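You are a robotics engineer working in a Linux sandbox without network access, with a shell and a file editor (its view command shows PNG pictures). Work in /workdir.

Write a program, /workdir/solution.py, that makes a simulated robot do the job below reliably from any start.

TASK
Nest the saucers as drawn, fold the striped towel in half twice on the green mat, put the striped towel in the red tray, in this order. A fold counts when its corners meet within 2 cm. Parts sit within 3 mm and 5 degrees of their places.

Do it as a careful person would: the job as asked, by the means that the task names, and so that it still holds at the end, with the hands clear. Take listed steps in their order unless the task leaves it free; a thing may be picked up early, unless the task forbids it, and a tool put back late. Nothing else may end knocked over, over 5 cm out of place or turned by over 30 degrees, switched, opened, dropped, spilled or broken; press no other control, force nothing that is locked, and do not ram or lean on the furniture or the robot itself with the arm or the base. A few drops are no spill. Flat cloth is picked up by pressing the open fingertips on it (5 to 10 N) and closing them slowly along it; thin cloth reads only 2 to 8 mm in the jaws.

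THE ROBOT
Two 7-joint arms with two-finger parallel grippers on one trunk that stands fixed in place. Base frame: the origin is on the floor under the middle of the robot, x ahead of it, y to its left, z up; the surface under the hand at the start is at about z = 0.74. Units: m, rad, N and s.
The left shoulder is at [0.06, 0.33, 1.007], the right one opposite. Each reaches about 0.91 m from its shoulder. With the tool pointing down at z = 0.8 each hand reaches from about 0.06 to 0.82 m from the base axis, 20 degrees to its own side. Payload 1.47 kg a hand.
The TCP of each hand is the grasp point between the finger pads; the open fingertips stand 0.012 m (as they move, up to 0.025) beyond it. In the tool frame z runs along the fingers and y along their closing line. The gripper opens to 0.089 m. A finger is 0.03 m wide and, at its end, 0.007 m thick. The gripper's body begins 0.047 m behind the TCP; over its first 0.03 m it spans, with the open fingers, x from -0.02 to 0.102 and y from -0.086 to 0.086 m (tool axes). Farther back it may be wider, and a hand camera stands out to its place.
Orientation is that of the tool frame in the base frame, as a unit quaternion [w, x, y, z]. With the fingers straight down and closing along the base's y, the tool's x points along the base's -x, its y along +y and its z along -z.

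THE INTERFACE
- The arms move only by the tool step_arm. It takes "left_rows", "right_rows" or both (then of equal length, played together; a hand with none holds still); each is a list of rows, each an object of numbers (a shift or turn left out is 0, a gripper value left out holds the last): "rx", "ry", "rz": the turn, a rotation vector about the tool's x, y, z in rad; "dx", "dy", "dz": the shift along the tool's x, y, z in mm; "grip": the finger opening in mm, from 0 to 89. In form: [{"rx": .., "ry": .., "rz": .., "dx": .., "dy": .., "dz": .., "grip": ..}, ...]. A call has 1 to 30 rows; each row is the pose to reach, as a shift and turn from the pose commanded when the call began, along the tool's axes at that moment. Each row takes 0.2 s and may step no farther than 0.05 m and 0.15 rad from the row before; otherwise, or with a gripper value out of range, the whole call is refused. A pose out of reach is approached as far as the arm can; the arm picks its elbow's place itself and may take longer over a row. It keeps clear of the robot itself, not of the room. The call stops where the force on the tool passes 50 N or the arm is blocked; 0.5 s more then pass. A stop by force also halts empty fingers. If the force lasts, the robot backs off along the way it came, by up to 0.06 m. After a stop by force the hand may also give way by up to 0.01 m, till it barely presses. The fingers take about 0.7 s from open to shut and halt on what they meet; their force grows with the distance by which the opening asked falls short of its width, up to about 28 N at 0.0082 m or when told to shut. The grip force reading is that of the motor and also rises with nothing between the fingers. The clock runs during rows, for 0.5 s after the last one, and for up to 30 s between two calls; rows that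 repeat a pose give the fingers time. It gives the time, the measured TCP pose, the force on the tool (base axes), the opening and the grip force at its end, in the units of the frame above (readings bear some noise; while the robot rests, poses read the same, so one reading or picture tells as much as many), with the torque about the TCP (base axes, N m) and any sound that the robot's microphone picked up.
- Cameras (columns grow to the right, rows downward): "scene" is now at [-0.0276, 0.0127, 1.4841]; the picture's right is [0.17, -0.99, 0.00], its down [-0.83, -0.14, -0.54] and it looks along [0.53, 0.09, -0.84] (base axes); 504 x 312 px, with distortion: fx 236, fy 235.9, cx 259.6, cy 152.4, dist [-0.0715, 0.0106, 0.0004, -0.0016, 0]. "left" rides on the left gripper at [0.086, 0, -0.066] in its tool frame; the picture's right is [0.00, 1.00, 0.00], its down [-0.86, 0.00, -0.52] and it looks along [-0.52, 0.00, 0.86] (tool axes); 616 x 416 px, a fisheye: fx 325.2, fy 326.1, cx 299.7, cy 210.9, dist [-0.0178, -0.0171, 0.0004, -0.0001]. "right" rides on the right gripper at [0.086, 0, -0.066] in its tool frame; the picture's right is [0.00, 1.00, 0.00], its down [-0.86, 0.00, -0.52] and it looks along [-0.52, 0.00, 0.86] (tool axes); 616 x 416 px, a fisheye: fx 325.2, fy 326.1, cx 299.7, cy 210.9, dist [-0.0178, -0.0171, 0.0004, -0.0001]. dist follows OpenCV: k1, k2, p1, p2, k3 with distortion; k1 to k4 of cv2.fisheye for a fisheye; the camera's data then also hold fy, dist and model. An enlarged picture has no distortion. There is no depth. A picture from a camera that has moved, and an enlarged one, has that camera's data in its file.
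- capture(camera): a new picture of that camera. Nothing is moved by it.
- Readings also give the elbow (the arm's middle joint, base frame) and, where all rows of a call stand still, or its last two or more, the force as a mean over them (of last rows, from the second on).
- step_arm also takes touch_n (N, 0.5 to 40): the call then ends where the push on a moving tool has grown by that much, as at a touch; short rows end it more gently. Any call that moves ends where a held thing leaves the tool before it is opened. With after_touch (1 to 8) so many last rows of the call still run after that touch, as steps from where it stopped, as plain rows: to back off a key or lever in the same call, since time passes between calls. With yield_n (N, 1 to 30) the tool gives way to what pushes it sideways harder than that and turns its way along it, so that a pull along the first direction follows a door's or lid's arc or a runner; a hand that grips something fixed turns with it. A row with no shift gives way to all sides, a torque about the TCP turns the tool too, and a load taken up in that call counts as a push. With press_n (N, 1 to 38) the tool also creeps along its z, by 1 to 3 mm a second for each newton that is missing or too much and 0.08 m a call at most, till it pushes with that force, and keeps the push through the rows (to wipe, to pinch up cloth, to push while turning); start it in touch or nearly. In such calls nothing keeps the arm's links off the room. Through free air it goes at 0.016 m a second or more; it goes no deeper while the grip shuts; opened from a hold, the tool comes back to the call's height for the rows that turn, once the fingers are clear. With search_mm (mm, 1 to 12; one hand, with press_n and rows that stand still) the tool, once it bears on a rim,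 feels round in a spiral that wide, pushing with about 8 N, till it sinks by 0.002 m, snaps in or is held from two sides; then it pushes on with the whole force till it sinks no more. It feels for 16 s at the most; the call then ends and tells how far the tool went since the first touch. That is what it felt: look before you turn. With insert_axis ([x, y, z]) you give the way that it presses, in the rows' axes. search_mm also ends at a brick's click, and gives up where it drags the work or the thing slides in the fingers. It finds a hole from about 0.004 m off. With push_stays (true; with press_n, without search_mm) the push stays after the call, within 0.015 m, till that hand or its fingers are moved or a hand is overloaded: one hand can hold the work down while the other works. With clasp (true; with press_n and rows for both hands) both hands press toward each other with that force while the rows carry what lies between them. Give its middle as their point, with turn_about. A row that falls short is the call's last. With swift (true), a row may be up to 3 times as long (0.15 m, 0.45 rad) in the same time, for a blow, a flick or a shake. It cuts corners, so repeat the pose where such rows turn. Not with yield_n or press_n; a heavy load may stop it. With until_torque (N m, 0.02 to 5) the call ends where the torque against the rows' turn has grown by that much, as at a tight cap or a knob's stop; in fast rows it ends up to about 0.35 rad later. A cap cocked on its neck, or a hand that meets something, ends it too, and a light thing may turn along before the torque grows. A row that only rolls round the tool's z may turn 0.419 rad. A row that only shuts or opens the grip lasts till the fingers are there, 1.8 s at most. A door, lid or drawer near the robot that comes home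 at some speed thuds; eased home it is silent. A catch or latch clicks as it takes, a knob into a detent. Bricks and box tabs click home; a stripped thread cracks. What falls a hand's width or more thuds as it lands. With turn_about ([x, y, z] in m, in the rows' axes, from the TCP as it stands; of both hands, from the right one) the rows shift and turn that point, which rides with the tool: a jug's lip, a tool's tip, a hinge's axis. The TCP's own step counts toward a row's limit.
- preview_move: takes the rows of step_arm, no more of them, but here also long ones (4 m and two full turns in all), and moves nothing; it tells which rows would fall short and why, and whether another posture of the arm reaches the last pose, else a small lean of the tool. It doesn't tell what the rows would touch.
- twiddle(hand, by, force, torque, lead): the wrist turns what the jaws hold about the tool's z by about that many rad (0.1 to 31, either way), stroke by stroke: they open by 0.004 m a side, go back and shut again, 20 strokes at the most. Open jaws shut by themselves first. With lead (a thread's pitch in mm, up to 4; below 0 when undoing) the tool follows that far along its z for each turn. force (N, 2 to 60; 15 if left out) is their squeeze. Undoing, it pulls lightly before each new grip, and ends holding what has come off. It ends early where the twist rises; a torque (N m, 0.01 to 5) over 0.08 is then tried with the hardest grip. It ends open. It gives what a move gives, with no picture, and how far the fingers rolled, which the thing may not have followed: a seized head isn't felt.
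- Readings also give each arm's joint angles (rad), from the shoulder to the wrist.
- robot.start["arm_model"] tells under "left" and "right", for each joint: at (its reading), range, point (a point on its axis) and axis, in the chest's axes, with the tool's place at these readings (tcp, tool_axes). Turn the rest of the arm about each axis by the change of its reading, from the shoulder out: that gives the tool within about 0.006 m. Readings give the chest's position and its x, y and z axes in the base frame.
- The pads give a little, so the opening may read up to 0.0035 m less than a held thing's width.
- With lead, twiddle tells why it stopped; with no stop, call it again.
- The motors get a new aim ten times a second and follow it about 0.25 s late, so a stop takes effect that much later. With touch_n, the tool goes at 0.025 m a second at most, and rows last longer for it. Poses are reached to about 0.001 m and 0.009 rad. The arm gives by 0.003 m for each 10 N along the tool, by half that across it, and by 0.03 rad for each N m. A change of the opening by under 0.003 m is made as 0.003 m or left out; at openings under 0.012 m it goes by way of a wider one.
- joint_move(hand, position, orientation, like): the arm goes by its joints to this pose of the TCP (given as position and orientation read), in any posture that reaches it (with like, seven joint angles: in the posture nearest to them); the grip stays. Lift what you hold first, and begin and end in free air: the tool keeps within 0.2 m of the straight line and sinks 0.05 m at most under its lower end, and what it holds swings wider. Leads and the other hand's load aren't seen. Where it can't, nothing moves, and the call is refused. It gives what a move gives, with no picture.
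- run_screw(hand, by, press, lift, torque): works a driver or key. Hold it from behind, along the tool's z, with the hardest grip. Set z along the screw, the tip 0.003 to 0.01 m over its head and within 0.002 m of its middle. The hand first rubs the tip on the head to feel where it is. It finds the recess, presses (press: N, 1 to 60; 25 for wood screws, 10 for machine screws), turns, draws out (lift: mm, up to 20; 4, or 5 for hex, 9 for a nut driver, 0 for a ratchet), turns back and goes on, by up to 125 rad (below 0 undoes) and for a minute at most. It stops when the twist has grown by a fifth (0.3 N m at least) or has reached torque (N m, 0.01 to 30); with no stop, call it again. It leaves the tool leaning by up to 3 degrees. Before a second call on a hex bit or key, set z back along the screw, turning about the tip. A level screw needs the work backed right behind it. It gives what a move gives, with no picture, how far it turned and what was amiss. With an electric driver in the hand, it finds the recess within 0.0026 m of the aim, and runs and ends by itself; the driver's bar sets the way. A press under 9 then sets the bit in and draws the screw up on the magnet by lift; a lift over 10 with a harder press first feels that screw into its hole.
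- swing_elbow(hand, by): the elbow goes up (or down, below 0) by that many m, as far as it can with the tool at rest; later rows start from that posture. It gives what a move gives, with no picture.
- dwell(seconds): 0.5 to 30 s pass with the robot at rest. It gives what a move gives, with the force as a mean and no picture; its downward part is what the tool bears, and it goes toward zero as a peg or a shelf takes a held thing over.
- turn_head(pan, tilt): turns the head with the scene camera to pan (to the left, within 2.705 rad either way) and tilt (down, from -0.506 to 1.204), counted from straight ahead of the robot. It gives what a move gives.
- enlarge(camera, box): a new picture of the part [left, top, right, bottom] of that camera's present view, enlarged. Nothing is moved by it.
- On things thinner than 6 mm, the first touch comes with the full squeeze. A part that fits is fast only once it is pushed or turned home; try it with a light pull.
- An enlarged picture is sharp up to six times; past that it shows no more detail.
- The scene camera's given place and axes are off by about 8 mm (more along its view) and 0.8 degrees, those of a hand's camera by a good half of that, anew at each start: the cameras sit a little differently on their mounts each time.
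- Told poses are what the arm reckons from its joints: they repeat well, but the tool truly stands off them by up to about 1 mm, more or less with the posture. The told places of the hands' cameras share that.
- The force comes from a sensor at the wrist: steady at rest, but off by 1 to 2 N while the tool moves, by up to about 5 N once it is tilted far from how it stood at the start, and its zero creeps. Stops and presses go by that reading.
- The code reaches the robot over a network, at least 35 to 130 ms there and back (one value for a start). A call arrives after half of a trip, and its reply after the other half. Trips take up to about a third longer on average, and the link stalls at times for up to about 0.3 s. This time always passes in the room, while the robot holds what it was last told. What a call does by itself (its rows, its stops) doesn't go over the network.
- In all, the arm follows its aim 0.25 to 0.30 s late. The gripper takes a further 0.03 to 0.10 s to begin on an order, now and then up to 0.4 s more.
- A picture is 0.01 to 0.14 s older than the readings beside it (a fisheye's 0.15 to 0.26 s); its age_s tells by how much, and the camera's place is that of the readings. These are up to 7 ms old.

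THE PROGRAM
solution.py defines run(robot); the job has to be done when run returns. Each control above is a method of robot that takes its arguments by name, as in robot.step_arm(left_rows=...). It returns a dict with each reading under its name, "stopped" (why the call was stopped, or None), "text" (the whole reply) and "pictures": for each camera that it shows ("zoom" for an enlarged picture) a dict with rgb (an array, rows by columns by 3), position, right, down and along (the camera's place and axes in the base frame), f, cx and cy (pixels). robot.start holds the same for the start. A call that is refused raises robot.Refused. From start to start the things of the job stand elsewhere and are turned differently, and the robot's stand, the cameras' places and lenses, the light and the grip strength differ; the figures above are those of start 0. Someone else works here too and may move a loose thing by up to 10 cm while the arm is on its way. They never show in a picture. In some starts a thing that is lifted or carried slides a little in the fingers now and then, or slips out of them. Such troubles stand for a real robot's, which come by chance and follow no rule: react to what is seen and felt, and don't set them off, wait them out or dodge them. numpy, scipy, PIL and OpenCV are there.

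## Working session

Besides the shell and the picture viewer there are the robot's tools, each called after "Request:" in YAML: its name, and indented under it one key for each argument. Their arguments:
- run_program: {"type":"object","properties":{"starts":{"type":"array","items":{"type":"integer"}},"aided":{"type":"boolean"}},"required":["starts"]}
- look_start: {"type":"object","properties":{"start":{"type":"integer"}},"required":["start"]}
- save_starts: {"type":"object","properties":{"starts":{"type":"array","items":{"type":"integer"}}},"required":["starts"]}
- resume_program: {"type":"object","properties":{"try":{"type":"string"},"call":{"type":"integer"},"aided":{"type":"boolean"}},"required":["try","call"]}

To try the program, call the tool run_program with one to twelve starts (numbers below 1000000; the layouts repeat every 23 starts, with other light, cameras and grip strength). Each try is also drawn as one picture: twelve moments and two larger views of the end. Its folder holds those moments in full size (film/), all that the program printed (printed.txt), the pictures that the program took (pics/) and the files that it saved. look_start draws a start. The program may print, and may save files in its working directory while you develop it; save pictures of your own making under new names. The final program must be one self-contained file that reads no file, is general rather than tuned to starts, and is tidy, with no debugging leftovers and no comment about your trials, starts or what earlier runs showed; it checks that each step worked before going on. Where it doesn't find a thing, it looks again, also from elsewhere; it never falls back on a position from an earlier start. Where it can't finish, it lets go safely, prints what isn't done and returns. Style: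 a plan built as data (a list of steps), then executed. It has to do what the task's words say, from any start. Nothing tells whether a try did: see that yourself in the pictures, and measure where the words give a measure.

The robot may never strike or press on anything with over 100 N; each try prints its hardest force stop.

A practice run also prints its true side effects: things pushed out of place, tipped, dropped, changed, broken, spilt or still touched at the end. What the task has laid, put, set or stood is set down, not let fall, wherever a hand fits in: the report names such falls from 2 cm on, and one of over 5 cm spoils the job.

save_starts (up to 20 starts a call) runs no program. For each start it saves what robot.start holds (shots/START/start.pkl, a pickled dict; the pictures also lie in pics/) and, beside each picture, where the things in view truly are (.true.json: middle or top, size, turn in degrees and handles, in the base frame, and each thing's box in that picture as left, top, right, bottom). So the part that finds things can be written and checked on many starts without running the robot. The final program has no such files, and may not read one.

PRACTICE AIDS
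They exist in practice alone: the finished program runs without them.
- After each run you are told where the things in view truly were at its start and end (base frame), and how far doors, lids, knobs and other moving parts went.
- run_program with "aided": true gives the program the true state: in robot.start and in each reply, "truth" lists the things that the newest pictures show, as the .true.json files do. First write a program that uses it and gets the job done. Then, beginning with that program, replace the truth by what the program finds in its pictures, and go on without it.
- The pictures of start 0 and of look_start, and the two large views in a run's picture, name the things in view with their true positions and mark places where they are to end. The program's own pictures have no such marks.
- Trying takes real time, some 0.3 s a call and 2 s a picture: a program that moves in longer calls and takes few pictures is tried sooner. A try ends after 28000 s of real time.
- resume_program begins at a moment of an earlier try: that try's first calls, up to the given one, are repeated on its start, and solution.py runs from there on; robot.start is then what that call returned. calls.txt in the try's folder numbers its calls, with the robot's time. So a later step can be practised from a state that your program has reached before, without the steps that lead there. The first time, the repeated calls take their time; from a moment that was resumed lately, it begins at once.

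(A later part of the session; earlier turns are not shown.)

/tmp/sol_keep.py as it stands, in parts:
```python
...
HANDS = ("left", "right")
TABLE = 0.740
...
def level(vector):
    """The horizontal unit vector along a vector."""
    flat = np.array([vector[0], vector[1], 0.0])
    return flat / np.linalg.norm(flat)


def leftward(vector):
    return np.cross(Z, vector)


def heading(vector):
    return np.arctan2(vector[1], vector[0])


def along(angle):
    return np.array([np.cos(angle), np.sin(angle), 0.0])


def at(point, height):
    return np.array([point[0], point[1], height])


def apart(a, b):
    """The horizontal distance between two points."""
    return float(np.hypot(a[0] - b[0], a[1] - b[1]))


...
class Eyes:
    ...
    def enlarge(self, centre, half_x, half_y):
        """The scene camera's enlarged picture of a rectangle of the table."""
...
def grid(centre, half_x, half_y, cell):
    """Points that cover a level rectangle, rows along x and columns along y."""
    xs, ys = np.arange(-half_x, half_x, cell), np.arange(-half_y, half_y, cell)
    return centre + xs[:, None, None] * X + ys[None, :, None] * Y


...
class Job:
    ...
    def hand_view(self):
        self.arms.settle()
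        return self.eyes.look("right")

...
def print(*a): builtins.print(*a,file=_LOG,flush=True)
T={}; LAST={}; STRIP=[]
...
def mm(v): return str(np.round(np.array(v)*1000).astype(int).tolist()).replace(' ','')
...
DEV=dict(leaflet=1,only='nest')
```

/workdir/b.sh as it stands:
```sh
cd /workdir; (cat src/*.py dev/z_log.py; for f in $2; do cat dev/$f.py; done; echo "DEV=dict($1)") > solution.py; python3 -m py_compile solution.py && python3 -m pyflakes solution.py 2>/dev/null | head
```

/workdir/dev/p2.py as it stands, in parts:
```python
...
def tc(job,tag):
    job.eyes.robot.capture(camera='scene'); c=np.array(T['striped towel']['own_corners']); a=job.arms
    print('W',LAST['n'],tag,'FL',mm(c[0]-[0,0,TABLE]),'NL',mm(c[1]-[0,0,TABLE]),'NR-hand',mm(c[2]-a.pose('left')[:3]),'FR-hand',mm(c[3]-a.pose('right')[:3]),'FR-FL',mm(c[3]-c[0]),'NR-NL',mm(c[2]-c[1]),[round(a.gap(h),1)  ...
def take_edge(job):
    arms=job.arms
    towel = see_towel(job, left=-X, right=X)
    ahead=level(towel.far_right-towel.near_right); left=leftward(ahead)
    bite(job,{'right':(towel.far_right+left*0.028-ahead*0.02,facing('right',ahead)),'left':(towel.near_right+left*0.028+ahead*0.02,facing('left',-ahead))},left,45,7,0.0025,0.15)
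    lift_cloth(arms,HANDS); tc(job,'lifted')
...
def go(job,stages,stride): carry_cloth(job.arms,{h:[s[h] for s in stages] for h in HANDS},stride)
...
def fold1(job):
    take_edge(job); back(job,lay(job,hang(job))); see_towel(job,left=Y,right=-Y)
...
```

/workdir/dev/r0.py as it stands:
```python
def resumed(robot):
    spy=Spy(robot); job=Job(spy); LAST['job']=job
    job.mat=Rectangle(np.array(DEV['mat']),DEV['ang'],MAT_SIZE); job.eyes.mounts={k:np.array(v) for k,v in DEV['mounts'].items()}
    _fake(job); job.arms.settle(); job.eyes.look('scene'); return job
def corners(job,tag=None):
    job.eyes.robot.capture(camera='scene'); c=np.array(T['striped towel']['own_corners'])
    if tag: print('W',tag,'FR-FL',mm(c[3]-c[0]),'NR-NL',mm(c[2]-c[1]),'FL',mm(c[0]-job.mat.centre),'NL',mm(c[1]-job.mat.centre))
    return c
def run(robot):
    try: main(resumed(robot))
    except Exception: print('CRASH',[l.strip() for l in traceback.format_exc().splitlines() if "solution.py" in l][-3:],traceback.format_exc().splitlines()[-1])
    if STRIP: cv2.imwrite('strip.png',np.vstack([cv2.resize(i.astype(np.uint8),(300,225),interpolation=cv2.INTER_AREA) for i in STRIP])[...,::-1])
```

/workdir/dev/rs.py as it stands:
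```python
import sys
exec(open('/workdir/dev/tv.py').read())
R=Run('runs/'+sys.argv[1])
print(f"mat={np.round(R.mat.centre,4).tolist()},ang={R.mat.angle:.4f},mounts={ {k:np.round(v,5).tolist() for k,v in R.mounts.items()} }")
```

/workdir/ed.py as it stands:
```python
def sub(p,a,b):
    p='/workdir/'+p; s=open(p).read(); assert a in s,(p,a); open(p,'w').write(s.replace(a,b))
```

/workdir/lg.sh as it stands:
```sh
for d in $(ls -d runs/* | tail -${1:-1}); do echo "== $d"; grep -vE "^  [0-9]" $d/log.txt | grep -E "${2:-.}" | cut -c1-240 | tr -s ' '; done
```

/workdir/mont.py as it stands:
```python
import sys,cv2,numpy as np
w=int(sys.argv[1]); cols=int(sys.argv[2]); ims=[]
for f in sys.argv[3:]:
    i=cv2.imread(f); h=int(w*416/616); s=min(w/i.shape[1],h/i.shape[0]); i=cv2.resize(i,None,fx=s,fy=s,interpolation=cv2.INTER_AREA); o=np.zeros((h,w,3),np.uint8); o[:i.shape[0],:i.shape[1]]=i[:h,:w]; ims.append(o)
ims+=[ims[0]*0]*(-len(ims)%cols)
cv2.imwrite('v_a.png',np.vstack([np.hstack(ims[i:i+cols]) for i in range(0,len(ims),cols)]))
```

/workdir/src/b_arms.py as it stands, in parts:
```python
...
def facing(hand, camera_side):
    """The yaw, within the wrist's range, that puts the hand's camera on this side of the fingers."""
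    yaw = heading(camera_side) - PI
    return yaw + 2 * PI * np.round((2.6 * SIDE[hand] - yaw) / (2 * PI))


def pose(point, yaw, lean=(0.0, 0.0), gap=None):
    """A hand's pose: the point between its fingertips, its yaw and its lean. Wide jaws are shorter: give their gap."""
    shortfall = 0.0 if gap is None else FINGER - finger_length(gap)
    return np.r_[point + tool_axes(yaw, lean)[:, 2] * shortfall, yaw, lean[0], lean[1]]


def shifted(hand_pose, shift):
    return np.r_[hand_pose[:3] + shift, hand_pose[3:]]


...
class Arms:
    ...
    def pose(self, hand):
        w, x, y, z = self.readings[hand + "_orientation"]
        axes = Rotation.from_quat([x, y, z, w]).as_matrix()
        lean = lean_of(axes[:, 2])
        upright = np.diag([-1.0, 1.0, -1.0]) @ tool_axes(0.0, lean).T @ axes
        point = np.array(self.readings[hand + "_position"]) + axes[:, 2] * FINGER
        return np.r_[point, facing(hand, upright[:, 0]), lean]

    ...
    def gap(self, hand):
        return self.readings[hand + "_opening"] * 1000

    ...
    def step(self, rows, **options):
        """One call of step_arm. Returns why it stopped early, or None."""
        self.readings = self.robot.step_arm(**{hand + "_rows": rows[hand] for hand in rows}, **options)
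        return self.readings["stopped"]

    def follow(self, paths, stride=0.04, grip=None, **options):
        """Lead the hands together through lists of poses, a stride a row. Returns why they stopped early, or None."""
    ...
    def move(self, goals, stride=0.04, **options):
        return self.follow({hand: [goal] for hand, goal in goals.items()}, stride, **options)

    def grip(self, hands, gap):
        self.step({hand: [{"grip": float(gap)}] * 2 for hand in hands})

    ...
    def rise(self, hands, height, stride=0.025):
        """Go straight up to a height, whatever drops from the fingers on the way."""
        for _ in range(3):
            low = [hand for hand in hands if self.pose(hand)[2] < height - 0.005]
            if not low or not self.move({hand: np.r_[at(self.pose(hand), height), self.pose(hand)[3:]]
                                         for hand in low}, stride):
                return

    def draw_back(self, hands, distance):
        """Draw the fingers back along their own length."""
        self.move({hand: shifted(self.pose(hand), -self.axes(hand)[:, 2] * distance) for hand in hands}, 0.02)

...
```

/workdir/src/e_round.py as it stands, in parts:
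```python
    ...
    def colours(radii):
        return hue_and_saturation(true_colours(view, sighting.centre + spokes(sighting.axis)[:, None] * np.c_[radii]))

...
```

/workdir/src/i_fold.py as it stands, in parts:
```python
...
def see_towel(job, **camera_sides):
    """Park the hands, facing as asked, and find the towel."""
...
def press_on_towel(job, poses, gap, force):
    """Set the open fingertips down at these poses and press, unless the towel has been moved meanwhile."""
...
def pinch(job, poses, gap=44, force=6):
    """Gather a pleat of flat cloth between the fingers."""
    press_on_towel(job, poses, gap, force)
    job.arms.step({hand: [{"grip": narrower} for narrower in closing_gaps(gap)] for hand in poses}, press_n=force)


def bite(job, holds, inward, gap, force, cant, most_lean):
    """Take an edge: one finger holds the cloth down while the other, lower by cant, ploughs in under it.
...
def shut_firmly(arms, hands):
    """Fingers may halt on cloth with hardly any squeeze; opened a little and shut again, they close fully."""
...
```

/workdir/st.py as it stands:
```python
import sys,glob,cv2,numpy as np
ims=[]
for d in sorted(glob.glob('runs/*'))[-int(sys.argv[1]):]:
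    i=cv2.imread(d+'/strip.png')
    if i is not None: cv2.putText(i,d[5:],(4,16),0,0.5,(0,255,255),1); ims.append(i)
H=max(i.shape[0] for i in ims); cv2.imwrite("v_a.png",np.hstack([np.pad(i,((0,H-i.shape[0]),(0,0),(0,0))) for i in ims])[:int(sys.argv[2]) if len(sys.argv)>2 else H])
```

```bash
cd /workdir; cat > dev/p1.py <<'E'
def st(a): return ' '.join('%.1f/%.0f'%(a.gap(h),a.readings[h+'_finger_force']) for h in HANDS)
def tr(job):
    job.eyes.robot.capture(camera='scene'); return np.array(T['striped towel']['own_corners'])
def pull(job,to):
    a=job.arms; c=tr(job); p=at((c[0]+c[1])/2,TABLE)-Y*0.03
    press_on_towel(job,{'left':pose(p+Z*0.002,facing('left',Y))},89,6)
    a.move({'left':shifted(a.pose('left'),Y*max(0.012,to-c[2][1]))},0.02,press_n=6); a.rise(['left'],TABLE+0.08)
def main(job):
    global stripes_have_moved
    stripes_have_moved=lambda *a:False; job.table_view=lambda:None
    a=job.arms
    for i,(d,cant,ml,F,extra) in enumerate(DEV['set']):
        if i: a.move({h:shifted(a.pose(h),Z*0.06+(-Y*0.1 if h=='right' else Y*0.1)) for h in HANDS})
        pull(job,-0.06)
        c=tr(job); ahead=level(c[3]-c[2]); left=leftward(ahead); B=np.array([ahead,left,Z])
        C={'right':c[3],'left':c[2]}; S={'right':1,'left':-1}; K={'right':3,'left':2}
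        bite(job,{h:(at(C[h],TABLE)+left*d/1000-S[h]*ahead*0.02,facing(h,S[h]*ahead)) for h in HANDS},left,d+extra,F,cant/1000,ml)
        s=st(a); shut_firmly(a,HANDS); s+=' > '+st(a)
        P={h:at(a.pose(h),TABLE) for h in HANDS}
        def stg(more,h,lean): return {k:pose(P[k]+left*more+Z*h,facing(k,ahead*S[k]),left*lean) for k in HANDS}
        a.move(stg(0.0,0.07,0.1),0.012); a.move(stg(0.0,0.07,0.1),0.012); c1=tr(job); s+=' up '+st(a)+' '+''.join(mm(B@(c1[K[h]]-a.pose(h)[:3])) for h in HANDS)
        a.follow({h:[q[h] for q in (stg(-0.025,0.032,0.4),stg(-0.035,0.014,0.4))] for h in HANDS},0.012); R={h:a.pose(h)[:3] for h in HANDS}
        a.grip(HANDS,30); a.follow({h:[q[h] for q in (stg(-0.04,0.014,0),stg(-0.085,0.014,0))] for h in HANDS},0.008); a.rise(HANDS,TABLE+0.06)
        c2=tr(job); print('W',d,cant,F,extra,s,'left at',''.join(mm(B@(c2[K[h]]-at(R[h],TABLE))) for h in HANDS),'len %.0f %.0f'%(apart(c2[1],c2[2])*1000,apart(c2[0],c2[3])*1000))
E
sh b.sh "$(python3 dev/rs.py 100_start10),set=[(d,1.3,.09,7,e) for d,e in ((24,12),(30,12),(36,12),(42,10),(30,12),(36,12),(24,12),(42,10))]+[(42,0,0,7,-8),(52,0,0,7,-8)]" "r0 p2 p1"
```

```text
(no output)
```

Request:
resume_program:
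  try: "100_start10"
  call: 185
  aided: true

```text
start 10: the program ran to its end; ended at 722 s after 262 calls; force stops 0; side effects: none; picture: runs/106_start10/film.png
truly, at the start (base frame, m): blue mixing saucer middle [0.332, -0.37, 0.755], turned 56.0 degrees; green mixing saucer middle [0.51, -0.216, 0.755], turned 124.0 degrees; yellow mixing saucer middle [0.381, -0.18, 0.75], turned 96.0 degrees; orange mixing saucer middle [0.573, -0.393, 0.755], turned -177.0 degrees; red mixing saucer middle [0.47, -0.346, 0.755], turned -69.0 degrees; saucer lid middle [0.286, -0.281, 0.76], turned 21.0 degrees; striped towel middle [0.374, 0.39, 0.737], its own corners [[0.516, 0.565, 0.679], [0.217, 0.563, 0.695], [0.238, 0.178, 0.742], [0.537, 0.197, 0.744]], 93% lying open; green mat top [0.475, 0.05, 0.74], turned -90.0 degrees; linen tray top [0.675, 0.425, 0.744], turned -90.0 degrees; red tray middle [0.675, 0.425, 0.752], turned -90.0 degrees; saucer board middle [0.475, -0.305, 0.743], turned -90.0 degrees; saucer stand middle [0.605, -0.257, 0.753], turned -90.0 degrees
truly, at the end (base frame, m): blue mixing saucer middle [0.605, -0.258, 0.764], turned 152.0 degrees; green mixing saucer middle [0.605, -0.259, 0.778], turned 101.0 degrees; yellow mixing saucer middle [0.606, -0.26, 0.791], turned 97.0 degrees; orange mixing saucer middle [0.607, -0.261, 0.805], turned -72.0 degrees; red mixing saucer middle [0.606, -0.262, 0.818], turned -73.0 degrees; saucer lid middle [0.606, -0.263, 0.835], turned 23.0 degrees; striped towel middle [0.497, 0.056, 0.744], its own corners [[0.662, 0.241, 0.741], [0.368, 0.265, 0.741], [0.344, -0.039, 0.743], [0.62, -0.056, 0.743]], 80% lying open; green mat top [0.475, 0.05, 0.74], turned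 -90.0 degrees; linen tray top [0.674, 0.427, 0.744], turned -91.0 degrees; saucer stand middle [0.605, -0.257, 0.753], turned -90.0 degrees; saucer board middle [0.475, -0.305, 0.743], turned -90.0 degrees
```

```bash
cd /workdir; sh lg.sh 1
```

```text
== runs/106_start10
W 24 1.3 7 12 1.7/2 8.4/13 > 0.0/23 2.1/28 up 0.0/23 2.1/28 [-1,-34,-68][8,0,-5] left at [-10,-6,2][17,-15,1] len 420 407
W 30 1.3 7 12 2.3/28 4.4/4 > 2.3/27 2.1/24 up 2.3/28 2.1/25 [-20,0,-1][8,-2,11] left at [-20,-18,2][18,-24,5] len 411 411
W 36 1.3 7 12 4.4/6 10.5/27 > 2.3/26 10.5/27 up 2.3/26 10.5/26 [-20,0,-1][19,-6,-1] left at [-17,-18,1][20,-36,1] len 408 415
W 42 1.3 7 10 2.7/3 3.6/8 > 2.3/28 3.2/28 up 2.3/28 3.2/27 [-14,-1,-1][14,-1,-1] left at [-13,-22,1][9,-24,1] len 403 387
W 30 1.3 7 12 4.0/6 8.4/11 > 2.3/27 2.3/28 up 2.3/28 2.3/28 [-21,0,0][13,-2,10] left at [-18,-21,1][22,-28,1] len 405 412
W 36 1.3 7 12 4.8/5 5.3/4 > 2.3/15 2.3/24 up 2.3/14 2.3/24 [-20,0,0][11,-2,17] left at [-18,-21,1][18,-32,2] len 408 410
W 24 1.3 7 12 2.7/8 2.7/6 > 2.3/28 2.3/28 up 2.3/27 2.3/28 [-19,-1,-1][15,-2,13] left at [-18,-18,1][19,-27,4] len 402 412
W 42 1.3 7 10 2.3/28 7.6/14 > 2.3/28 7.6/14 up 2.3/28 7.1/14 [-19,0,1][16,-3,-1] left at [-17,-24,1][15,-29,1] len 406 397
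W 42 0 7 -8 2.7/6 3.2/3 > 2.3/28 2.3/28 up 2.3/28 2.3/28 [-19,-2,-15][27,-10,-14] left at [-19,1,1][28,-4,2] len 368 360
W 52 0 7 -8 4.8/2 4.8/4 > 2.3/18 2.3/22 up 2.3/18 2.3/22 [-21,2,-54][17,-17,-69] left at [-16,25,3][6,9,3] len 305 300
```

```bash
cd /workdir; python3 - <<'E'
from ed import sub
sub('dev/p2.py',"left*0.028-ahead","left*0.042-ahead")
sub('dev/p2.py',"left*0.028+ahead","left*0.042+ahead")
sub('dev/p2.py',"left,45,7,0.0025,0.15","left,52,7,0.001,0.09")
E
cat > dev/p1.py <<'E'
def main(job):
    try: fold1(job)
    except Trouble as t: print('W',t)
E
sh b.sh "$(python3 dev/rs.py 102_start2)" "r0 p2 p1"
```

```text
(no output)
```

Request:
resume_program:
  try: "102_start2"
  call: 33
  aided: true

```text
start 2: the program ran to its end; ended at 108 s after 35 calls; force stops 0; side effects: none; picture: runs/107_start2/film.png
truly, at the start (base frame, m): blue mixing saucer middle [0.295, -0.347, 0.755], turned -71.0 degrees; green mixing saucer middle [0.503, -0.18, 0.755], turned 83.0 degrees; yellow mixing saucer middle [0.405, -0.156, 0.755], turned 110.0 degrees; orange mixing saucer middle [0.593, -0.335, 0.755], turned 157.0 degrees; red mixing saucer middle [0.43, -0.354, 0.755], turned -104.0 degrees; saucer lid middle [0.279, -0.161, 0.759], turned 6.0 degrees; striped towel middle [0.371, 0.467, 0.732], its own corners [[0.49, 0.613, 0.635], [0.198, 0.625, 0.682], [0.258, 0.246, 0.742], [0.553, 0.295, 0.744]], 86% lying open; green mat top [0.475, 0.1, 0.74], turned -90.0 degrees; linen tray top [0.675, 0.475, 0.744], turned -90.0 degrees; saucer board middle [0.475, -0.255, 0.743], turned -90.0 degrees; saucer stand middle [0.605, -0.207, 0.753], turned -90.0 degrees; red tray middle [0.675, 0.475, 0.752], turned -90.0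 degrees
truly, at the end (base frame, m): blue mixing saucer middle [0.295, -0.347, 0.755], turned -71.0 degrees; green mixing saucer middle [0.503, -0.18, 0.755], turned 83.0 degrees; yellow mixing saucer middle [0.405, -0.156, 0.755], turned 110.0 degrees; orange mixing saucer middle [0.593, -0.335, 0.755], turned 157.0 degrees; red mixing saucer middle [0.43, -0.354, 0.755], turned -104.0 degrees; saucer lid middle [0.279, -0.161, 0.759], turned 6.0 degrees; striped towel middle [0.455, 0.088, 0.743], its own corners [[0.609, 0.0, 0.741], [0.311, -0.011, 0.741], [0.325, -0.018, 0.741], [0.614, 0.014, 0.741]], 52% lying open; green mat top [0.475, 0.1, 0.74], turned -90.0 degrees; linen tray top [0.675, 0.475, 0.744], turned -90.0 degrees; saucer board middle [0.475, -0.255, 0.743], turned -90.0 degrees; red tray middle [0.675, 0.475, 0.752], turned -90.0 degrees; saucer stand middle [0.605, -0.207, 0.753], turned -90.0 degrees
```

```bash
cd /workdir; sh lg.sh 1
```

```text
== runs/107_start2
W 3 seen [-22,348][-250,248][-173,-146][109,-54] true [-22,350,1][-238,251,-69][-172,-143,2][108,-52,4] F423 N406 max515
W 13 lifted FL [453,448,1] NL [235,350,-69] NR-hand [-15,-6,-1] FR-hand [17,5,0] FR-FL [116,-367,40] NR-NL [58,-359,111] [2.5, 2.5]
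W 15 hanging FL [604,-63,40] NL [305,-78,36] NR-hand [-15,-1,-1] FR-hand [17,0,0] FR-FL [-20,7,390] NR-NL [-8,20,393] [2.5, 2.5]
W 17 laid FL [607,2,1] NL [312,-12,1] NR-hand [-15,-1,0] FR-hand [17,0,-1] FR-FL [-21,213,200] NR-NL [-15,226,199] [2.5, 2.5]
W 22 near FL [607,2,1] NL [311,-11,1] NR-hand [-15,-2,-1] FR-hand [18,1,-1] FR-FL [-1,84,88] NR-NL [8,70,88] [2.5, 2.5]
W 26 down FL [609,0,1] NL [311,-11,1] NR-hand [-16,-2,-1] FR-hand [18,1,0] FR-FL [4,25,13] NR-NL [12,13,11] [2.5, 2.5]
W 29 released FL [609,0,1] NL [311,-11,1] NR-hand [-18,30,-13] FR-hand [15,40,-13] FR-FL [5,14,0] NR-NL [14,-7,0] [29.5, 29.5]
W 35 seen [130,103][-179,82][-154,-122][153,-91] true [135,-99,1][-163,-110,1][-149,-117,1][140,-85,1] F15 N16 max304
```

```bash
cd /workdir; ls runs/107_start2/pics; python3 mont.py 450 3 $(ls runs/107_start2/pics/*_left.png | tail -2) $(ls runs/107_start2/pics/*zoom.png | tail -2 | head -1) $(ls runs/107_start2/pics/*_right.png | tail -2) $(ls runs/107_start2/pics/*zoom.png | tail -1); cat runs/107_start2/calls.txt | sed -n '45,62p' | cut -c1-100
```

```text
043_zoom.json
043_zoom.png
045_scene.json
045_scene.png
046_zoom.json
046_zoom.png
049_zoom.json
049_zoom.png
058_scene.json
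058_scene.png
060_scene.json
060_scene.png
063_scene.json
063_scene.png
064_left.json
064_left.png
065_right.json
065_right.png
066_zoom.json
066_zoom.png
068_scene.json
068_scene.png
069_left.json
069_left.png
070_right.json
070_right.png
072_scene.json
072_scene.png
075_scene.json
075_scene.png
082_zoom.json
082_zoom.png
45 73.7 s step_arm
46 73.8 s capture
47 78.6 s step_arm
48 78.7 s capture
49 84.3 s step_arm
50 84.4 s capture
51 84.5 s capture
52 84.6 s capture
53 84.7 s enlarge
54 88.1 s step_arm
55 88.2 s capture
56 88.2 s capture
57 88.3 s capture
58 90.8 s step_arm
59 90.8 s capture
60 92.2 s step_arm
61 94.9 s step_arm
62 95.0 s capture
```

View /workdir/v_a.png

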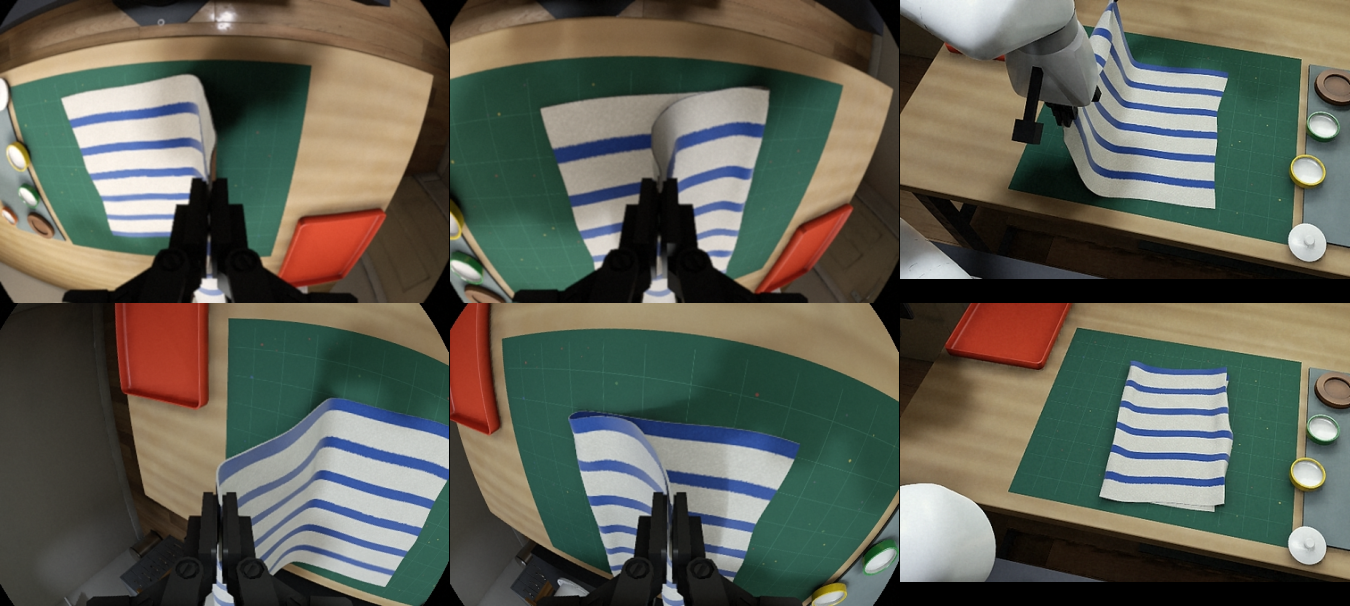

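```bash
cd /workdir; cat > dev/p1.py <<'E'
def flat(job,tag):
    c=tc(job,tag); t=see_towel(job,left=Y,right=-Y); STRIP.append(job.towel_view.colours(grid(at(t.centre,TABLE+0.003),0.17,0.13,0.001))[::-1,::-1])
    print('W lengths F %.0f N %.0f'%((2*t.far_left[1]-c[0][1]-c[3][1])*1000,(2*t.near_left[1]-c[1][1]-c[2][1])*1000))
def main(job):
    arms=job.arms; c=tc(job,'start'); d=0.008
    ahead=level(c[0]-c[1]); left=leftward(ahead); phi=d/0.21
    half=apart(arms.pose('left'),arms.pose('right'))/2
    mid=at((c[0]+c[1])/2,TABLE)+ahead*d; e=along(heading(ahead)+phi); l=leftward(e)
    def st(more,h,lean): return {hand:pose(mid+e*sign*half+l*more+Z*h,facing(hand,e*sign),l*lean) for hand,sign in (('right',1),('left',-1))}
    more,h,lean,gap=DEV['v']
    go(job,[st(more+0.005,h+0.015,lean),st(more,h,lean)],0.012); tc(job,'down')
    arms.grip(HANDS,gap); tc(job,'open')
    arms.draw_back(HANDS,0.05); flat(job,'end')
E
python3 dev/rs.py 102_start2 > dev/m2.txt; sh b.sh "$(cat dev/m2.txt),v=(0.042,0.035,0,60)" "r0 p2 p1"
```

```text
(no output)
```

Request:
resume_program:
  try: "107_start2"
  call: 55
  aided: true

```text
start 2: the program ran to its end; ended at 107 s after 15 calls; force stops 0; side effects: none; picture: runs/108_start2/film.png
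truly, at the start (base frame, m): blue mixing saucer middle [0.295, -0.347, 0.755], turned -71.0 degrees; green mixing saucer middle [0.503, -0.18, 0.755], turned 83.0 degrees; yellow mixing saucer middle [0.405, -0.156, 0.755], turned 110.0 degrees; orange mixing saucer middle [0.593, -0.335, 0.755], turned 157.0 degrees; red mixing saucer middle [0.43, -0.354, 0.755], turned -104.0 degrees; saucer lid middle [0.279, -0.161, 0.759], turned 6.0 degrees; striped towel middle [0.371, 0.467, 0.732], its own corners [[0.49, 0.613, 0.635], [0.198, 0.625, 0.682], [0.258, 0.246, 0.742], [0.553, 0.295, 0.744]], 86% lying open; green mat top [0.475, 0.1, 0.74], turned -90.0 degrees; linen tray top [0.675, 0.475, 0.744], turned -90.0 degrees; saucer board middle [0.475, -0.255, 0.743], turned -90.0 degrees; saucer stand middle [0.605, -0.207, 0.753], turned -90.0 degrees; red tray middle [0.675, 0.475, 0.752], turned -90.0 degrees
truly, at the end (base frame, m): blue mixing saucer middle [0.295, -0.347, 0.755], turned -71.0 degrees; green mixing saucer middle [0.503, -0.18, 0.755], turned 83.0 degrees; yellow mixing saucer middle [0.405, -0.156, 0.755], turned 110.0 degrees; orange mixing saucer middle [0.593, -0.335, 0.755], turned 157.0 degrees; red mixing saucer middle [0.43, -0.354, 0.755], turned -104.0 degrees; saucer lid middle [0.279, -0.161, 0.759], turned 6.0 degrees; striped towel middle [0.455, 0.097, 0.743], its own corners [[0.607, 0.002, 0.741], [0.311, -0.011, 0.741], [0.326, -0.019, 0.741], [0.616, 0.024, 0.742]], 51% lying open; green mat top [0.475, 0.1, 0.74], turned -90.0 degrees; linen tray top [0.675, 0.475, 0.744], turned -90.0 degrees; saucer board middle [0.475, -0.255, 0.743], turned -90.0 degrees; red tray middle [0.675, 0.475, 0.752], turned -90.0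 degrees; saucer stand middle [0.605, -0.207, 0.753], turned -90.0 degrees
```

```bash
cd /workdir; sh b.sh "$(cat dev/m2.txt),v=(0.042,0.03,0.5,60)" "r0 p2 p1"
```

```text
(no output)
```

Request:
resume_program:
  try: "107_start2"
  call: 55
  aided: true

```text
start 2: the program ran to its end; ended at 108 s after 15 calls; force stops 0; side effects: none; picture: runs/109_start2/film.png
truly, at the start (base frame, m): blue mixing saucer middle [0.295, -0.347, 0.755], turned -71.0 degrees; green mixing saucer middle [0.503, -0.18, 0.755], turned 83.0 degrees; yellow mixing saucer middle [0.405, -0.156, 0.755], turned 110.0 degrees; orange mixing saucer middle [0.593, -0.335, 0.755], turned 157.0 degrees; red mixing saucer middle [0.43, -0.354, 0.755], turned -104.0 degrees; saucer lid middle [0.279, -0.161, 0.759], turned 6.0 degrees; striped towel middle [0.371, 0.467, 0.732], its own corners [[0.49, 0.613, 0.635], [0.198, 0.625, 0.682], [0.258, 0.246, 0.742], [0.553, 0.295, 0.744]], 86% lying open; green mat top [0.475, 0.1, 0.74], turned -90.0 degrees; linen tray top [0.675, 0.475, 0.744], turned -90.0 degrees; saucer board middle [0.475, -0.255, 0.743], turned -90.0 degrees; saucer stand middle [0.605, -0.207, 0.753], turned -90.0 degrees; red tray middle [0.675, 0.475, 0.752], turned -90.0 degrees
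truly, at the end (base frame, m): blue mixing saucer middle [0.295, -0.347, 0.755], turned -71.0 degrees; green mixing saucer middle [0.503, -0.18, 0.755], turned 83.0 degrees; yellow mixing saucer middle [0.405, -0.156, 0.755], turned 110.0 degrees; orange mixing saucer middle [0.593, -0.335, 0.755], turned 157.0 degrees; red mixing saucer middle [0.43, -0.354, 0.755], turned -104.0 degrees; saucer lid middle [0.279, -0.161, 0.759], turned 6.0 degrees; striped towel middle [0.455, 0.097, 0.743], its own corners [[0.607, 0.002, 0.741], [0.311, -0.011, 0.741], [0.325, -0.014, 0.741], [0.616, 0.022, 0.742]], 51% lying open; green mat top [0.475, 0.1, 0.74], turned -90.0 degrees; linen tray top [0.675, 0.475, 0.744], turned -90.0 degrees; saucer board middle [0.475, -0.255, 0.743], turned -90.0 degrees; red tray middle [0.675, 0.475, 0.752], turned -90.0 degrees; saucer stand middle [0.605, -0.207, 0.753], turned -90.0 degrees
```

```bash
cd /workdir; sh b.sh "$(cat dev/m2.txt),v=(0.04,0.025,-0.4,60)" "r0 p2 p1"
```

```text
(no output)
```

Request:
resume_program:
  try: "107_start2"
  call: 55
  aided: true

```text
start 2: the program ran to its end; ended at 112 s after 15 calls; force stops 0; side effects: none; picture: runs/110_start2/film.png
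truly, at the start (base frame, m): blue mixing saucer middle [0.295, -0.347, 0.755], turned -71.0 degrees; green mixing saucer middle [0.503, -0.18, 0.755], turned 83.0 degrees; yellow mixing saucer middle [0.405, -0.156, 0.755], turned 110.0 degrees; orange mixing saucer middle [0.593, -0.335, 0.755], turned 157.0 degrees; red mixing saucer middle [0.43, -0.354, 0.755], turned -104.0 degrees; saucer lid middle [0.279, -0.161, 0.759], turned 6.0 degrees; striped towel middle [0.371, 0.467, 0.732], its own corners [[0.49, 0.613, 0.635], [0.198, 0.625, 0.682], [0.258, 0.246, 0.742], [0.553, 0.295, 0.744]], 86% lying open; green mat top [0.475, 0.1, 0.74], turned -90.0 degrees; linen tray top [0.675, 0.475, 0.744], turned -90.0 degrees; saucer board middle [0.475, -0.255, 0.743], turned -90.0 degrees; saucer stand middle [0.605, -0.207, 0.753], turned -90.0 degrees; red tray middle [0.675, 0.475, 0.752], turned -90.0 degrees
truly, at the end (base frame, m): blue mixing saucer middle [0.295, -0.347, 0.755], turned -71.0 degrees; green mixing saucer middle [0.503, -0.18, 0.755], turned 83.0 degrees; yellow mixing saucer middle [0.405, -0.156, 0.755], turned 110.0 degrees; orange mixing saucer middle [0.593, -0.335, 0.755], turned 157.0 degrees; red mixing saucer middle [0.43, -0.354, 0.755], turned -104.0 degrees; saucer lid middle [0.279, -0.161, 0.759], turned 6.0 degrees; striped towel middle [0.455, 0.097, 0.743], its own corners [[0.607, 0.002, 0.741], [0.311, -0.011, 0.741], [0.326, -0.02, 0.741], [0.615, 0.022, 0.741]], 51% lying open; green mat top [0.475, 0.1, 0.74], turned -90.0 degrees; linen tray top [0.675, 0.475, 0.744], turned -90.0 degrees; saucer board middle [0.475, -0.255, 0.743], turned -90.0 degrees; red tray middle [0.675, 0.475, 0.752], turned -90.0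 degrees; saucer stand middle [0.605, -0.207, 0.753], turned -90.0 degrees
```

```bash
cd /workdir; sh lg.sh 3 "down|open|end|length|CRASH"; python3 st.py 3
```

```text
== runs/108_start2
W 5 down FL [607,2,1] NL [311,-11,1] NR-hand [-15,-2,-1] FR-hand [18,1,0] FR-FL [2,46,34] NR-NL [10,37,33] [2.5, 2.5]
W 7 open FL [607,2,1] NL [311,-11,1] NR-hand [-10,-47,-34] FR-hand [25,-24,-33] FR-FL [9,22,1] NR-NL [15,-8,0] [59.5, 59.5]
W 9 end FL [607,2,1] NL [311,-11,1] NR-hand [-10,-46,-84] FR-hand [26,-24,-83] FR-FL [9,22,1] NR-NL [15,-8,0] [59.5, 59.5]
W lengths F 399 N 398
== runs/109_start2
W 5 down FL [607,2,1] NL [311,-11,1] NR-hand [-16,-2,-1] FR-hand [18,1,0] FR-FL [1,46,29] NR-NL [10,37,27] [2.5, 2.5]
W 7 open FL [607,2,1] NL [311,-11,1] NR-hand [-12,-42,-28] FR-hand [25,-25,-28] FR-FL [9,20,1] NR-NL [14,-3,0] [59.5, 59.5]
W 9 end FL [607,2,1] NL [311,-11,1] NR-hand [-13,-17,-72] FR-hand [24,-2,-72] FR-FL [9,20,1] NR-NL [14,-3,0] [59.5, 59.5]
W lengths F 400 N 392
== runs/110_start2
W 5 down FL [607,2,1] NL [311,-11,1] NR-hand [-16,-3,0] FR-hand [18,1,2] FR-FL [2,45,26] NR-NL [10,34,24] [2.5, 2.5]
W 7 open FL [607,2,1] NL [311,-11,1] NR-hand [-11,-46,-24] FR-hand [24,-23,-24] FR-FL [8,20,0] NR-NL [15,-9,0] [59.5, 59.5]
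W 9 end FL [607,2,1] NL [311,-11,1] NR-hand [-9,-65,-70] FR-hand [30,-43,-70] FR-FL [8,20,0] NR-NL [15,-9,0] [59.5, 59.5]
W lengths F 400 N 398
```

View /workdir/v_a.png

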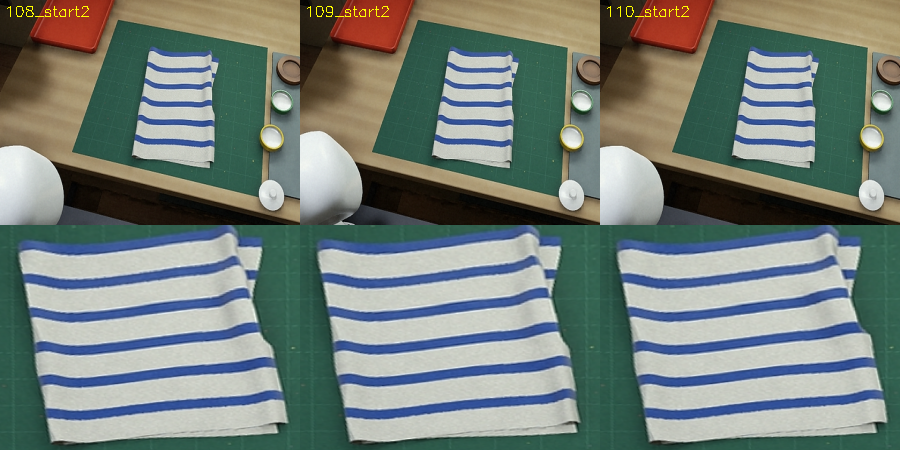

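```bash
cd /workdir; cat >> dev/r0.py <<'E'
def four(job,tag):
    job.eyes.robot.capture(camera='scene'); t=T['striped towel']; c=np.array(t['own_corners'])
    print('W',tag,'FL',mm((c[0]-job.mat.centre)[:2]),'FR',mm(c[3]-c[0]),'NR',mm(c[2]-c[0]),'NL',mm(c[1]-c[0]),'max %.0f'%(1000*np.linalg.norm(c[:,None]-c[None],axis=2).max()),'top %.0f'%((t['top_z']-TABLE)*1000)); return c
def shot(job,centre,hx=0.13,hy=0.17):
    STRIP.append(job.eyes.enlarge(at(centre,TABLE),hx,hy).rgb)
E
cat > dev/p1.py <<'E'
def main(job):
    a=job.arms; t=see_towel(job,left=X); four(job,'start'); shot(job,t.centre)
    for k,(share,inset) in enumerate(((0.12,0.02),(0.5,0.02),(0.88,0.02),(0.12,0.008),(0.5,0.008))):
        p=t.near_right+(t.near_left-t.near_right)*share+X*inset; yaw=facing('right',-Y)
        a.move({'right':pose(p+Z*0.05,yaw)},grip=0); a.move({'right':pose(p+Z*0.012,yaw)},0.01); a.step({'right':[{}]*8},press_n=8); z=a.pose('right')[2]-TABLE
        a.rise(['right'],TABLE+0.05); four(job,'iron %.2f z%.0f'%(share,z*1000))
    see_towel(job); shot(job,t.centre)
E
for s in 16 24 10 7; do python3 dev/rs.py 100_start$s > dev/m$s.txt; done; sh b.sh "$(cat dev/m16.txt)" "r0 p1"
```

```text
(no output)
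```

Request:
resume_program:
  try: "100_start16"
  call: 232
  aided: true

```text
start 16: the program ran to its end; ended at 392 s after 34 calls; force stops 0; side effects: none; picture: runs/111_start16/film.png
truly, at the start (base frame, m): blue mixing saucer middle [0.305, -0.49, 0.755], turned -26.0 degrees; green mixing saucer middle [0.493, -0.38, 0.755], turned -81.0 degrees; yellow mixing saucer middle [0.419, -0.407, 0.755], turned -90.0 degrees; orange mixing saucer middle [0.572, -0.557, 0.755], turned -55.0 degrees; red mixing saucer middle [0.409, -0.552, 0.755], turned -113.0 degrees; saucer lid middle [0.278, -0.36, 0.758], turned -167.0 degrees; striped towel middle [0.35, 0.249, 0.733], its own corners [[0.507, 0.409, 0.679], [0.214, 0.419, 0.673], [0.23, 0.05, 0.696], [0.495, 0.044, 0.744]], 83% lying open; green mat top [0.475, -0.1, 0.74], turned -90.0 degrees; linen tray top [0.675, 0.275, 0.744], turned -90.0 degrees; saucer board middle [0.475, -0.455, 0.743], turned -90.0 degrees; saucer stand middle [0.605, -0.407, 0.753], turned -90.0 degrees
truly, at the end (base frame, m): blue mixing saucer middle [0.605, -0.407, 0.764], turned -27.0 degrees; green mixing saucer middle [0.605, -0.407, 0.778], turned -64.0 degrees; yellow mixing saucer middle [0.605, -0.407, 0.791], turned -90.0 degrees; orange mixing saucer middle [0.605, -0.406, 0.805], turned -39.0 degrees; red mixing saucer middle [0.605, -0.407, 0.818], turned -113.0 degrees; saucer lid middle [0.605, -0.408, 0.835], turned -166.0 degrees; striped towel middle [0.522, -0.002, 0.745], its own corners [[0.598, -0.103, 0.741], [0.582, -0.097, 0.746], [0.596, -0.099, 0.744], [0.593, -0.103, 0.743]], 27% lying open; green mat top [0.475, -0.1, 0.74], turned -90.0 degrees;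 linen tray top [0.675, 0.275, 0.744], turned -90.0 degrees; saucer board middle [0.475, -0.455, 0.743], turned -90.0 degrees; saucer stand middle [0.605, -0.407, 0.753], turned -90.0 degrees; red tray middle [0.675, 0.275, 0.752], turned -90.0 degrees
```

```bash
cd /workdir; sh lg.sh 1 "iron|start|CRASH"; python3 mont.py 600 2 $(ls runs/111_start16/pics/*zoom.png | tail -3 | sed -n '1p;3p')
```

```text
== runs/111_start16
W start FL [122,-3] FR [-5,0,3] NR [3,7,3] NL [-8,11,6] max 15 top 42
W iron 0.12 z4 FL [122,-3] FR [-5,0,3] NR [3,7,3] NL [-9,10,6] max 15 top 42
W iron 0.50 z3 FL [122,-3] FR [-5,0,3] NR [3,7,3] NL [-9,10,6] max 15 top 41
W iron 0.88 z3 FL [122,-3] FR [-5,0,3] NR [3,7,3] NL [-10,10,6] max 15 top 29
W iron 0.12 z5 FL [122,-3] FR [-5,0,2] NR [-2,4,3] NL [-16,6,5] max 18 top 29
W iron 0.50 z3 FL [122,-3] FR [-5,0,2] NR [-2,4,3] NL [-16,6,5] max 18 top 30
```

View /workdir/v_a.png

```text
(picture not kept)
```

```bash
cd /workdir; python3 - <<'E'
import glob,re,numpy as np
for f in sorted(glob.glob('runs/*/log.txt')):
    L=open(f).read().split('\n'); out=[]; step=''
    for l in L:
        if l.startswith('STEP'): step=l
        m=re.search(r'true ((\[[-\d, ]+\]){4})',l)
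        if m and ('again' in step or 'tray' in step):
            c=np.array([[int(x) for x in q.split(',')] for q in re.findall(r'\[([-\d, ]+)\]',m[1])])
            s=f"F{(c[3]-c[0])[:2].tolist()} N{(c[2]-c[1])[:2].tolist()}"
            if abs(c[1,0]-c[0,0])<60: s+=f" NL{(c[1]-c[0])[:2].tolist()}"
            if not out or out[-1][:8]!=s[:8] or len(s)!=len(out[-1]): out.append(s)
        if l.startswith('END') and out: out.append(l[:48])
    if out: print(f[5:-8],' | '.join(out).replace(', ',',')[:200])
E
grep -h "NOTE" runs/06[0-9]*/log.txt runs/07[0-9]*/log.txt runs/08[0-2]*/log.txt | cut -c1-170 | tail -30
```

```text
088_start0 F[-5,0] N[-2,-4] | F[-5,0] N[137,-109] | END max 177 [0,0,0][102,142,28][7,-4,3][3,4,2] o
089_start4 F[-6,-1] N[3,-9] | F[-6,-1] N[14,-6] NL[-6,9] | END max 20 [0,0,0][9,10,5][9,-9,0][2,6,2] outlin
089_start5 F[-13,-7] N[6,-13] | F[-11,-6] N[-1,-10] NL[4,7] | END max 14 [0,0,0][11,-1,5][8,-9,3][3,4,3] outli
089_start6 F[-5,-2] N[6,-7] | END max 24 [0,0,0][-9,7,5][14,11,0][-6,-2,2] out
100_start10 F[-5,-4] N[-2,-7] | F[-23,-13] N[217,-92] | END max 236 [0,0,0][-177,110,4][40,18,0][-23,-13
100_start16 F[-6,1] N[7,-14] | F[-5,0] N[12,-8] NL[-3,15] | END max 23 [0,0,0][22,5,5][17,-11,0][3,4,3] outl
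100_start24 F[-14,-6] N[4,-10] | F[-13,-6] N[11,-7] NL[-3,10] | END max 26 [0,0,0][19,2,5][17,-13,1][2,8,3] outl
100_start7 F[-27,0] N[-25,22] | END max 330 [0,0,0][-298,-12,6][-330,18,0][-32,0
NOTE end [[0, 0, 0], [-31, 6, -1], [-1, 0, 6], [4, 3, -7]] max 36 0.0248
NOTE in tray [[-68, 83, 11], [-62, -123, 35], [85, -99, 17], [71, 78, 11]]
NOTE {'sled': 75} 114.4
NOTE packet FL[0,0,1] NL[-5,5,6] NR[-3,-6,5] FR[-1,3,3] max 11 xy 11
NOTE plough [0.0092] [(0.0036, 10.9)]
NOTE up [[0, 0, 0], [-4, 9, 5], [-1, -3, 4], [-1, 3, 2]] max 12 0.0036
NOTE s1 [[0, 0, 0], [0, 11, 5], [-1, 0, 4], [0, 4, 2]] max 12 0.0036
NOTE s2 [[0, 0, 0], [-3, 7, -7], [1, 3, -1], [0, 2, -3]] max 10 0.0036
NOTE down [[0, 0, 0], [-3, 7, -5], [2, 3, 0], [1, 2, -2]] max 9 0.0036
NOTE end [[0, 0, 0], [-2, 7, -5], [2, 3, 0], [1, 2, -2]] max 9 0.0256
NOTE in tray [[-73, 95, 16], [-85, -103, 28], [60, -101, 22], [64, 100, 17]]
NOTE {'t': 75} 124.7
NOTE packet FL[0,0,1] NL[-6,0,6] NR[5,-9,3] FR[-6,-3,3] max 15 xy 14
NOTE plough [0.0076] [(0.0053, 18.1)]
NOTE up [[0, 0, 0], [-7, 3, 6], [6, -5, 1], [-6, -2, 2]] max 16 0.0053
NOTE hang [[0, 0, 0], [-9, -3, 18], [18, -19, 18], [2, -6, 10]] max 32 0.0057
NOTE over [[0, 0, 0], [-12, -28, 17], [0, -43, 17], [3, -7, 11]] max 46 0.0057
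NOTE mid [[0, 0, 0], [-2, -17, 5], [26, -7, 12], [3, -10, 9]] max 31 0.0053
NOTE down [[0, 0, 0], [1, 8, 3], [27, 16, -4], [4, 6, 0]] max 32 0.0032
NOTE end [[0, 0, 0], [1, 9, 3], [27, 17, -5], [4, 6, -1]] max 32 0.0252
NOTE in tray [[-73, 81, 18], [-38, -118, 34], [114, -84, 1], [71, 105, 29]]
NOTE {'sled': 75} 124.4
NOTE packet FL[0,0,1] NL[-6,0,6] NR[5,-9,3] FR[-6,-3,3] max 15 xy 14
NOTE plough [0.0071] [(0.0032, 28.2)]
NOTE up [[0, 0, 0], [-7, 2, 6], [6, -6, 1], [-5, -2, 2]] max 16 0.0032
NOTE s1 [[0, 0, 0], [-1, 9, 5], [8, -3, 1], [-5, 2, 2]] max 16 0.0032
NOTE s2 [[0, 0, 0], [-5, 8, -3], [10, 5, -5], [-5, 2, 1]] max 16 0.0032
NOTE down [[0, 0, 0], [-4, 15, 5], [11, 11, 0], [-5, 3, 3]] max 18 0.0032
NOTE end [[0, 0, 0], [-4, 15, 5], [11, 11, 0], [-5, 3, 3]] max 18 0.0252
NOTE in tray [[-72, 85, 15], [-42, -116, 28], [102, -89, 1], [71, 105, 30]]
```

```bash
cd /workdir; for f in dev/e1[0-9].py dev/e2[0-9].py dev/e3[0-9].py dev/e4*.py; do echo "$f: $(grep -oE "(pinch[a-z0-9]*|gather)\([^;]*" $f | cut -c1-70 | head -2 | tr '\n' ' ') $(grep -oE "F=[0-9]+" $f | sort -u | tr '\n' ' ')"; done | cut -c1-200 | grep -E "pinch|gather"; for r in runs/0[0-6]*; do tail -1 $r/solution.py | grep -E "F=(1[1-9]|2[0-9]|3[0-9])" | cut -c1-200 | sed "s#^#$r #"; done | head; grep -n "def pinch" -A12 dev/x1.py | cut -c1-170
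```

```text
dev/e10.py: pinch2(x,G,g=g,n=n,zc=0.744,force=F)  
dev/e16.py: pinch(x,G) pinch(x,G,z=0.744)  
dev/e18.py: pinch(x,G)  
dev/e19.py: pinch(x,G)  
dev/e30.py: pinch(x,G)  F=6 
dev/e33.py: pinch(x,G)  F=7 
dev/e38.py: pinch(x,G)  F=8 
dev/e39.py: pinch(x,G)  F=8 
dev/e4.py: pinch2(x,G,n=14,fix={'left':e,'right':e})  
dev/e40.py: pinch(x,G) pinch(x,{h:(p+e*d,yw)},v['g'],v['F'])  F=8 
dev/e42.py: pinch(x,G)  F=7 
dev/e48.py: pinch(x,G)  F=7 
runs/047_start18 V=dict(T=[66.0,66.2,66.3],S=[dict(F=14,t2=2.4),dict(F=14,t2=2.4,io=48,ic=178),dict(F=7,t2=2.4,io=48,ic=178)])
runs/048_start18 V=dict(T=[66.0,66.2,66.3],S=[dict(F=14,t2=2.4),dict(F=14,t2=2.4,io=48,ic=178),dict(F=7,t2=2.4,io=48,ic=178)])
runs/049_start18 V=dict(T=[66.0,66.2,66.3],S=[dict(F=14,t2=2.4),dict(F=14,t2=2.4,io=48,ic=178),dict(F=7,t2=2.4,io=48,ic=178)])
99:def pinch(x,G,g=44,F=6,z=0.742,dg=3.1):
100-    setdown(x,G,g,F,z); close(x,G,g,F,dg)
101-    o=[x.st[h+'_opening'] for h in G]
102-    x.go({h:(at(x.pos(h),0.81),) for h in G},step=0.01,grip=0)
103-    print('NOTE pinch',o,[(x.st[h+'_opening'],x.st[h+'_finger_force']) for h in G])
104-def lay(x,G,d,half,end,run,lean=0.0,zl=0.770,drag=0.0,tag='',pics=False,og=25):
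105-    # end: where the fold ends along d, from the pinch
106-    P={h:x.pos(h) for h in G}; top=0.741+half+0.013+0.012
107-    def pose(s,z,a=0): return {h:(at(P[h]+d*s,z),G[h][1],-d[:2]*a+(np.array(G[h][2][:2]) if len(G[h])>2 else 0)) for h in G}
108-    x.go(pose(end-drag-run,top),step=0.012,tag='lift'); look(x,tag+' hang')
109-    if pics:
110-        for h in G: x.cap(h)
111-    pts=[pose(end-drag-run+run*t,zl+(top-zl)*(1-t),lean*t) for t in np.linspace(0,1,27)[1:]]
```

```bash
cd /workdir; cat >> dev/r0.py <<'E'
def st(a,hs=HANDS): return ' '.join('%.1f/%.0f'%(a.gap(h),a.readings[h+'_finger_force']) for h in hs)
def blind(job):
    global stripes_have_moved
    stripes_have_moved=lambda *a:False; job.table_view=lambda:None
E
cat > dev/p1.py <<'E'
def main(job):
    a=job.arms; blind(job); c=four(job,'start'); H=['right']
    for x,y,F,gap in DEV['set']:
        p=at(c[2]+X*x/1000+Y*y/1000,TABLE+0.002)
        pinch(job,{'right':pose(p,facing('right',-Y))},gap,F); s=st(a,H); z=a.pose('right')[2]-TABLE; shut_firmly(a,H); s+=' > '+st(a,H)
        a.move({'right':shifted(a.pose('right'),Z*0.03)},0.01); s+=' up '+st(a,H); STRIP.append(job.hand_view().rgb)
        a.grip(H,50); a.rise(H,TABLE+0.06); print('W',x,y,F,gap,'z%.1f'%(z*1000),s)
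E
sh b.sh "$(cat dev/m10.txt),set=[(150,20,15,44),(60,20,25,44),(240,20,35,44),(150,120,30,70),(60,120,20,89)]" "r0 p1"
```

```text
(no output)
```

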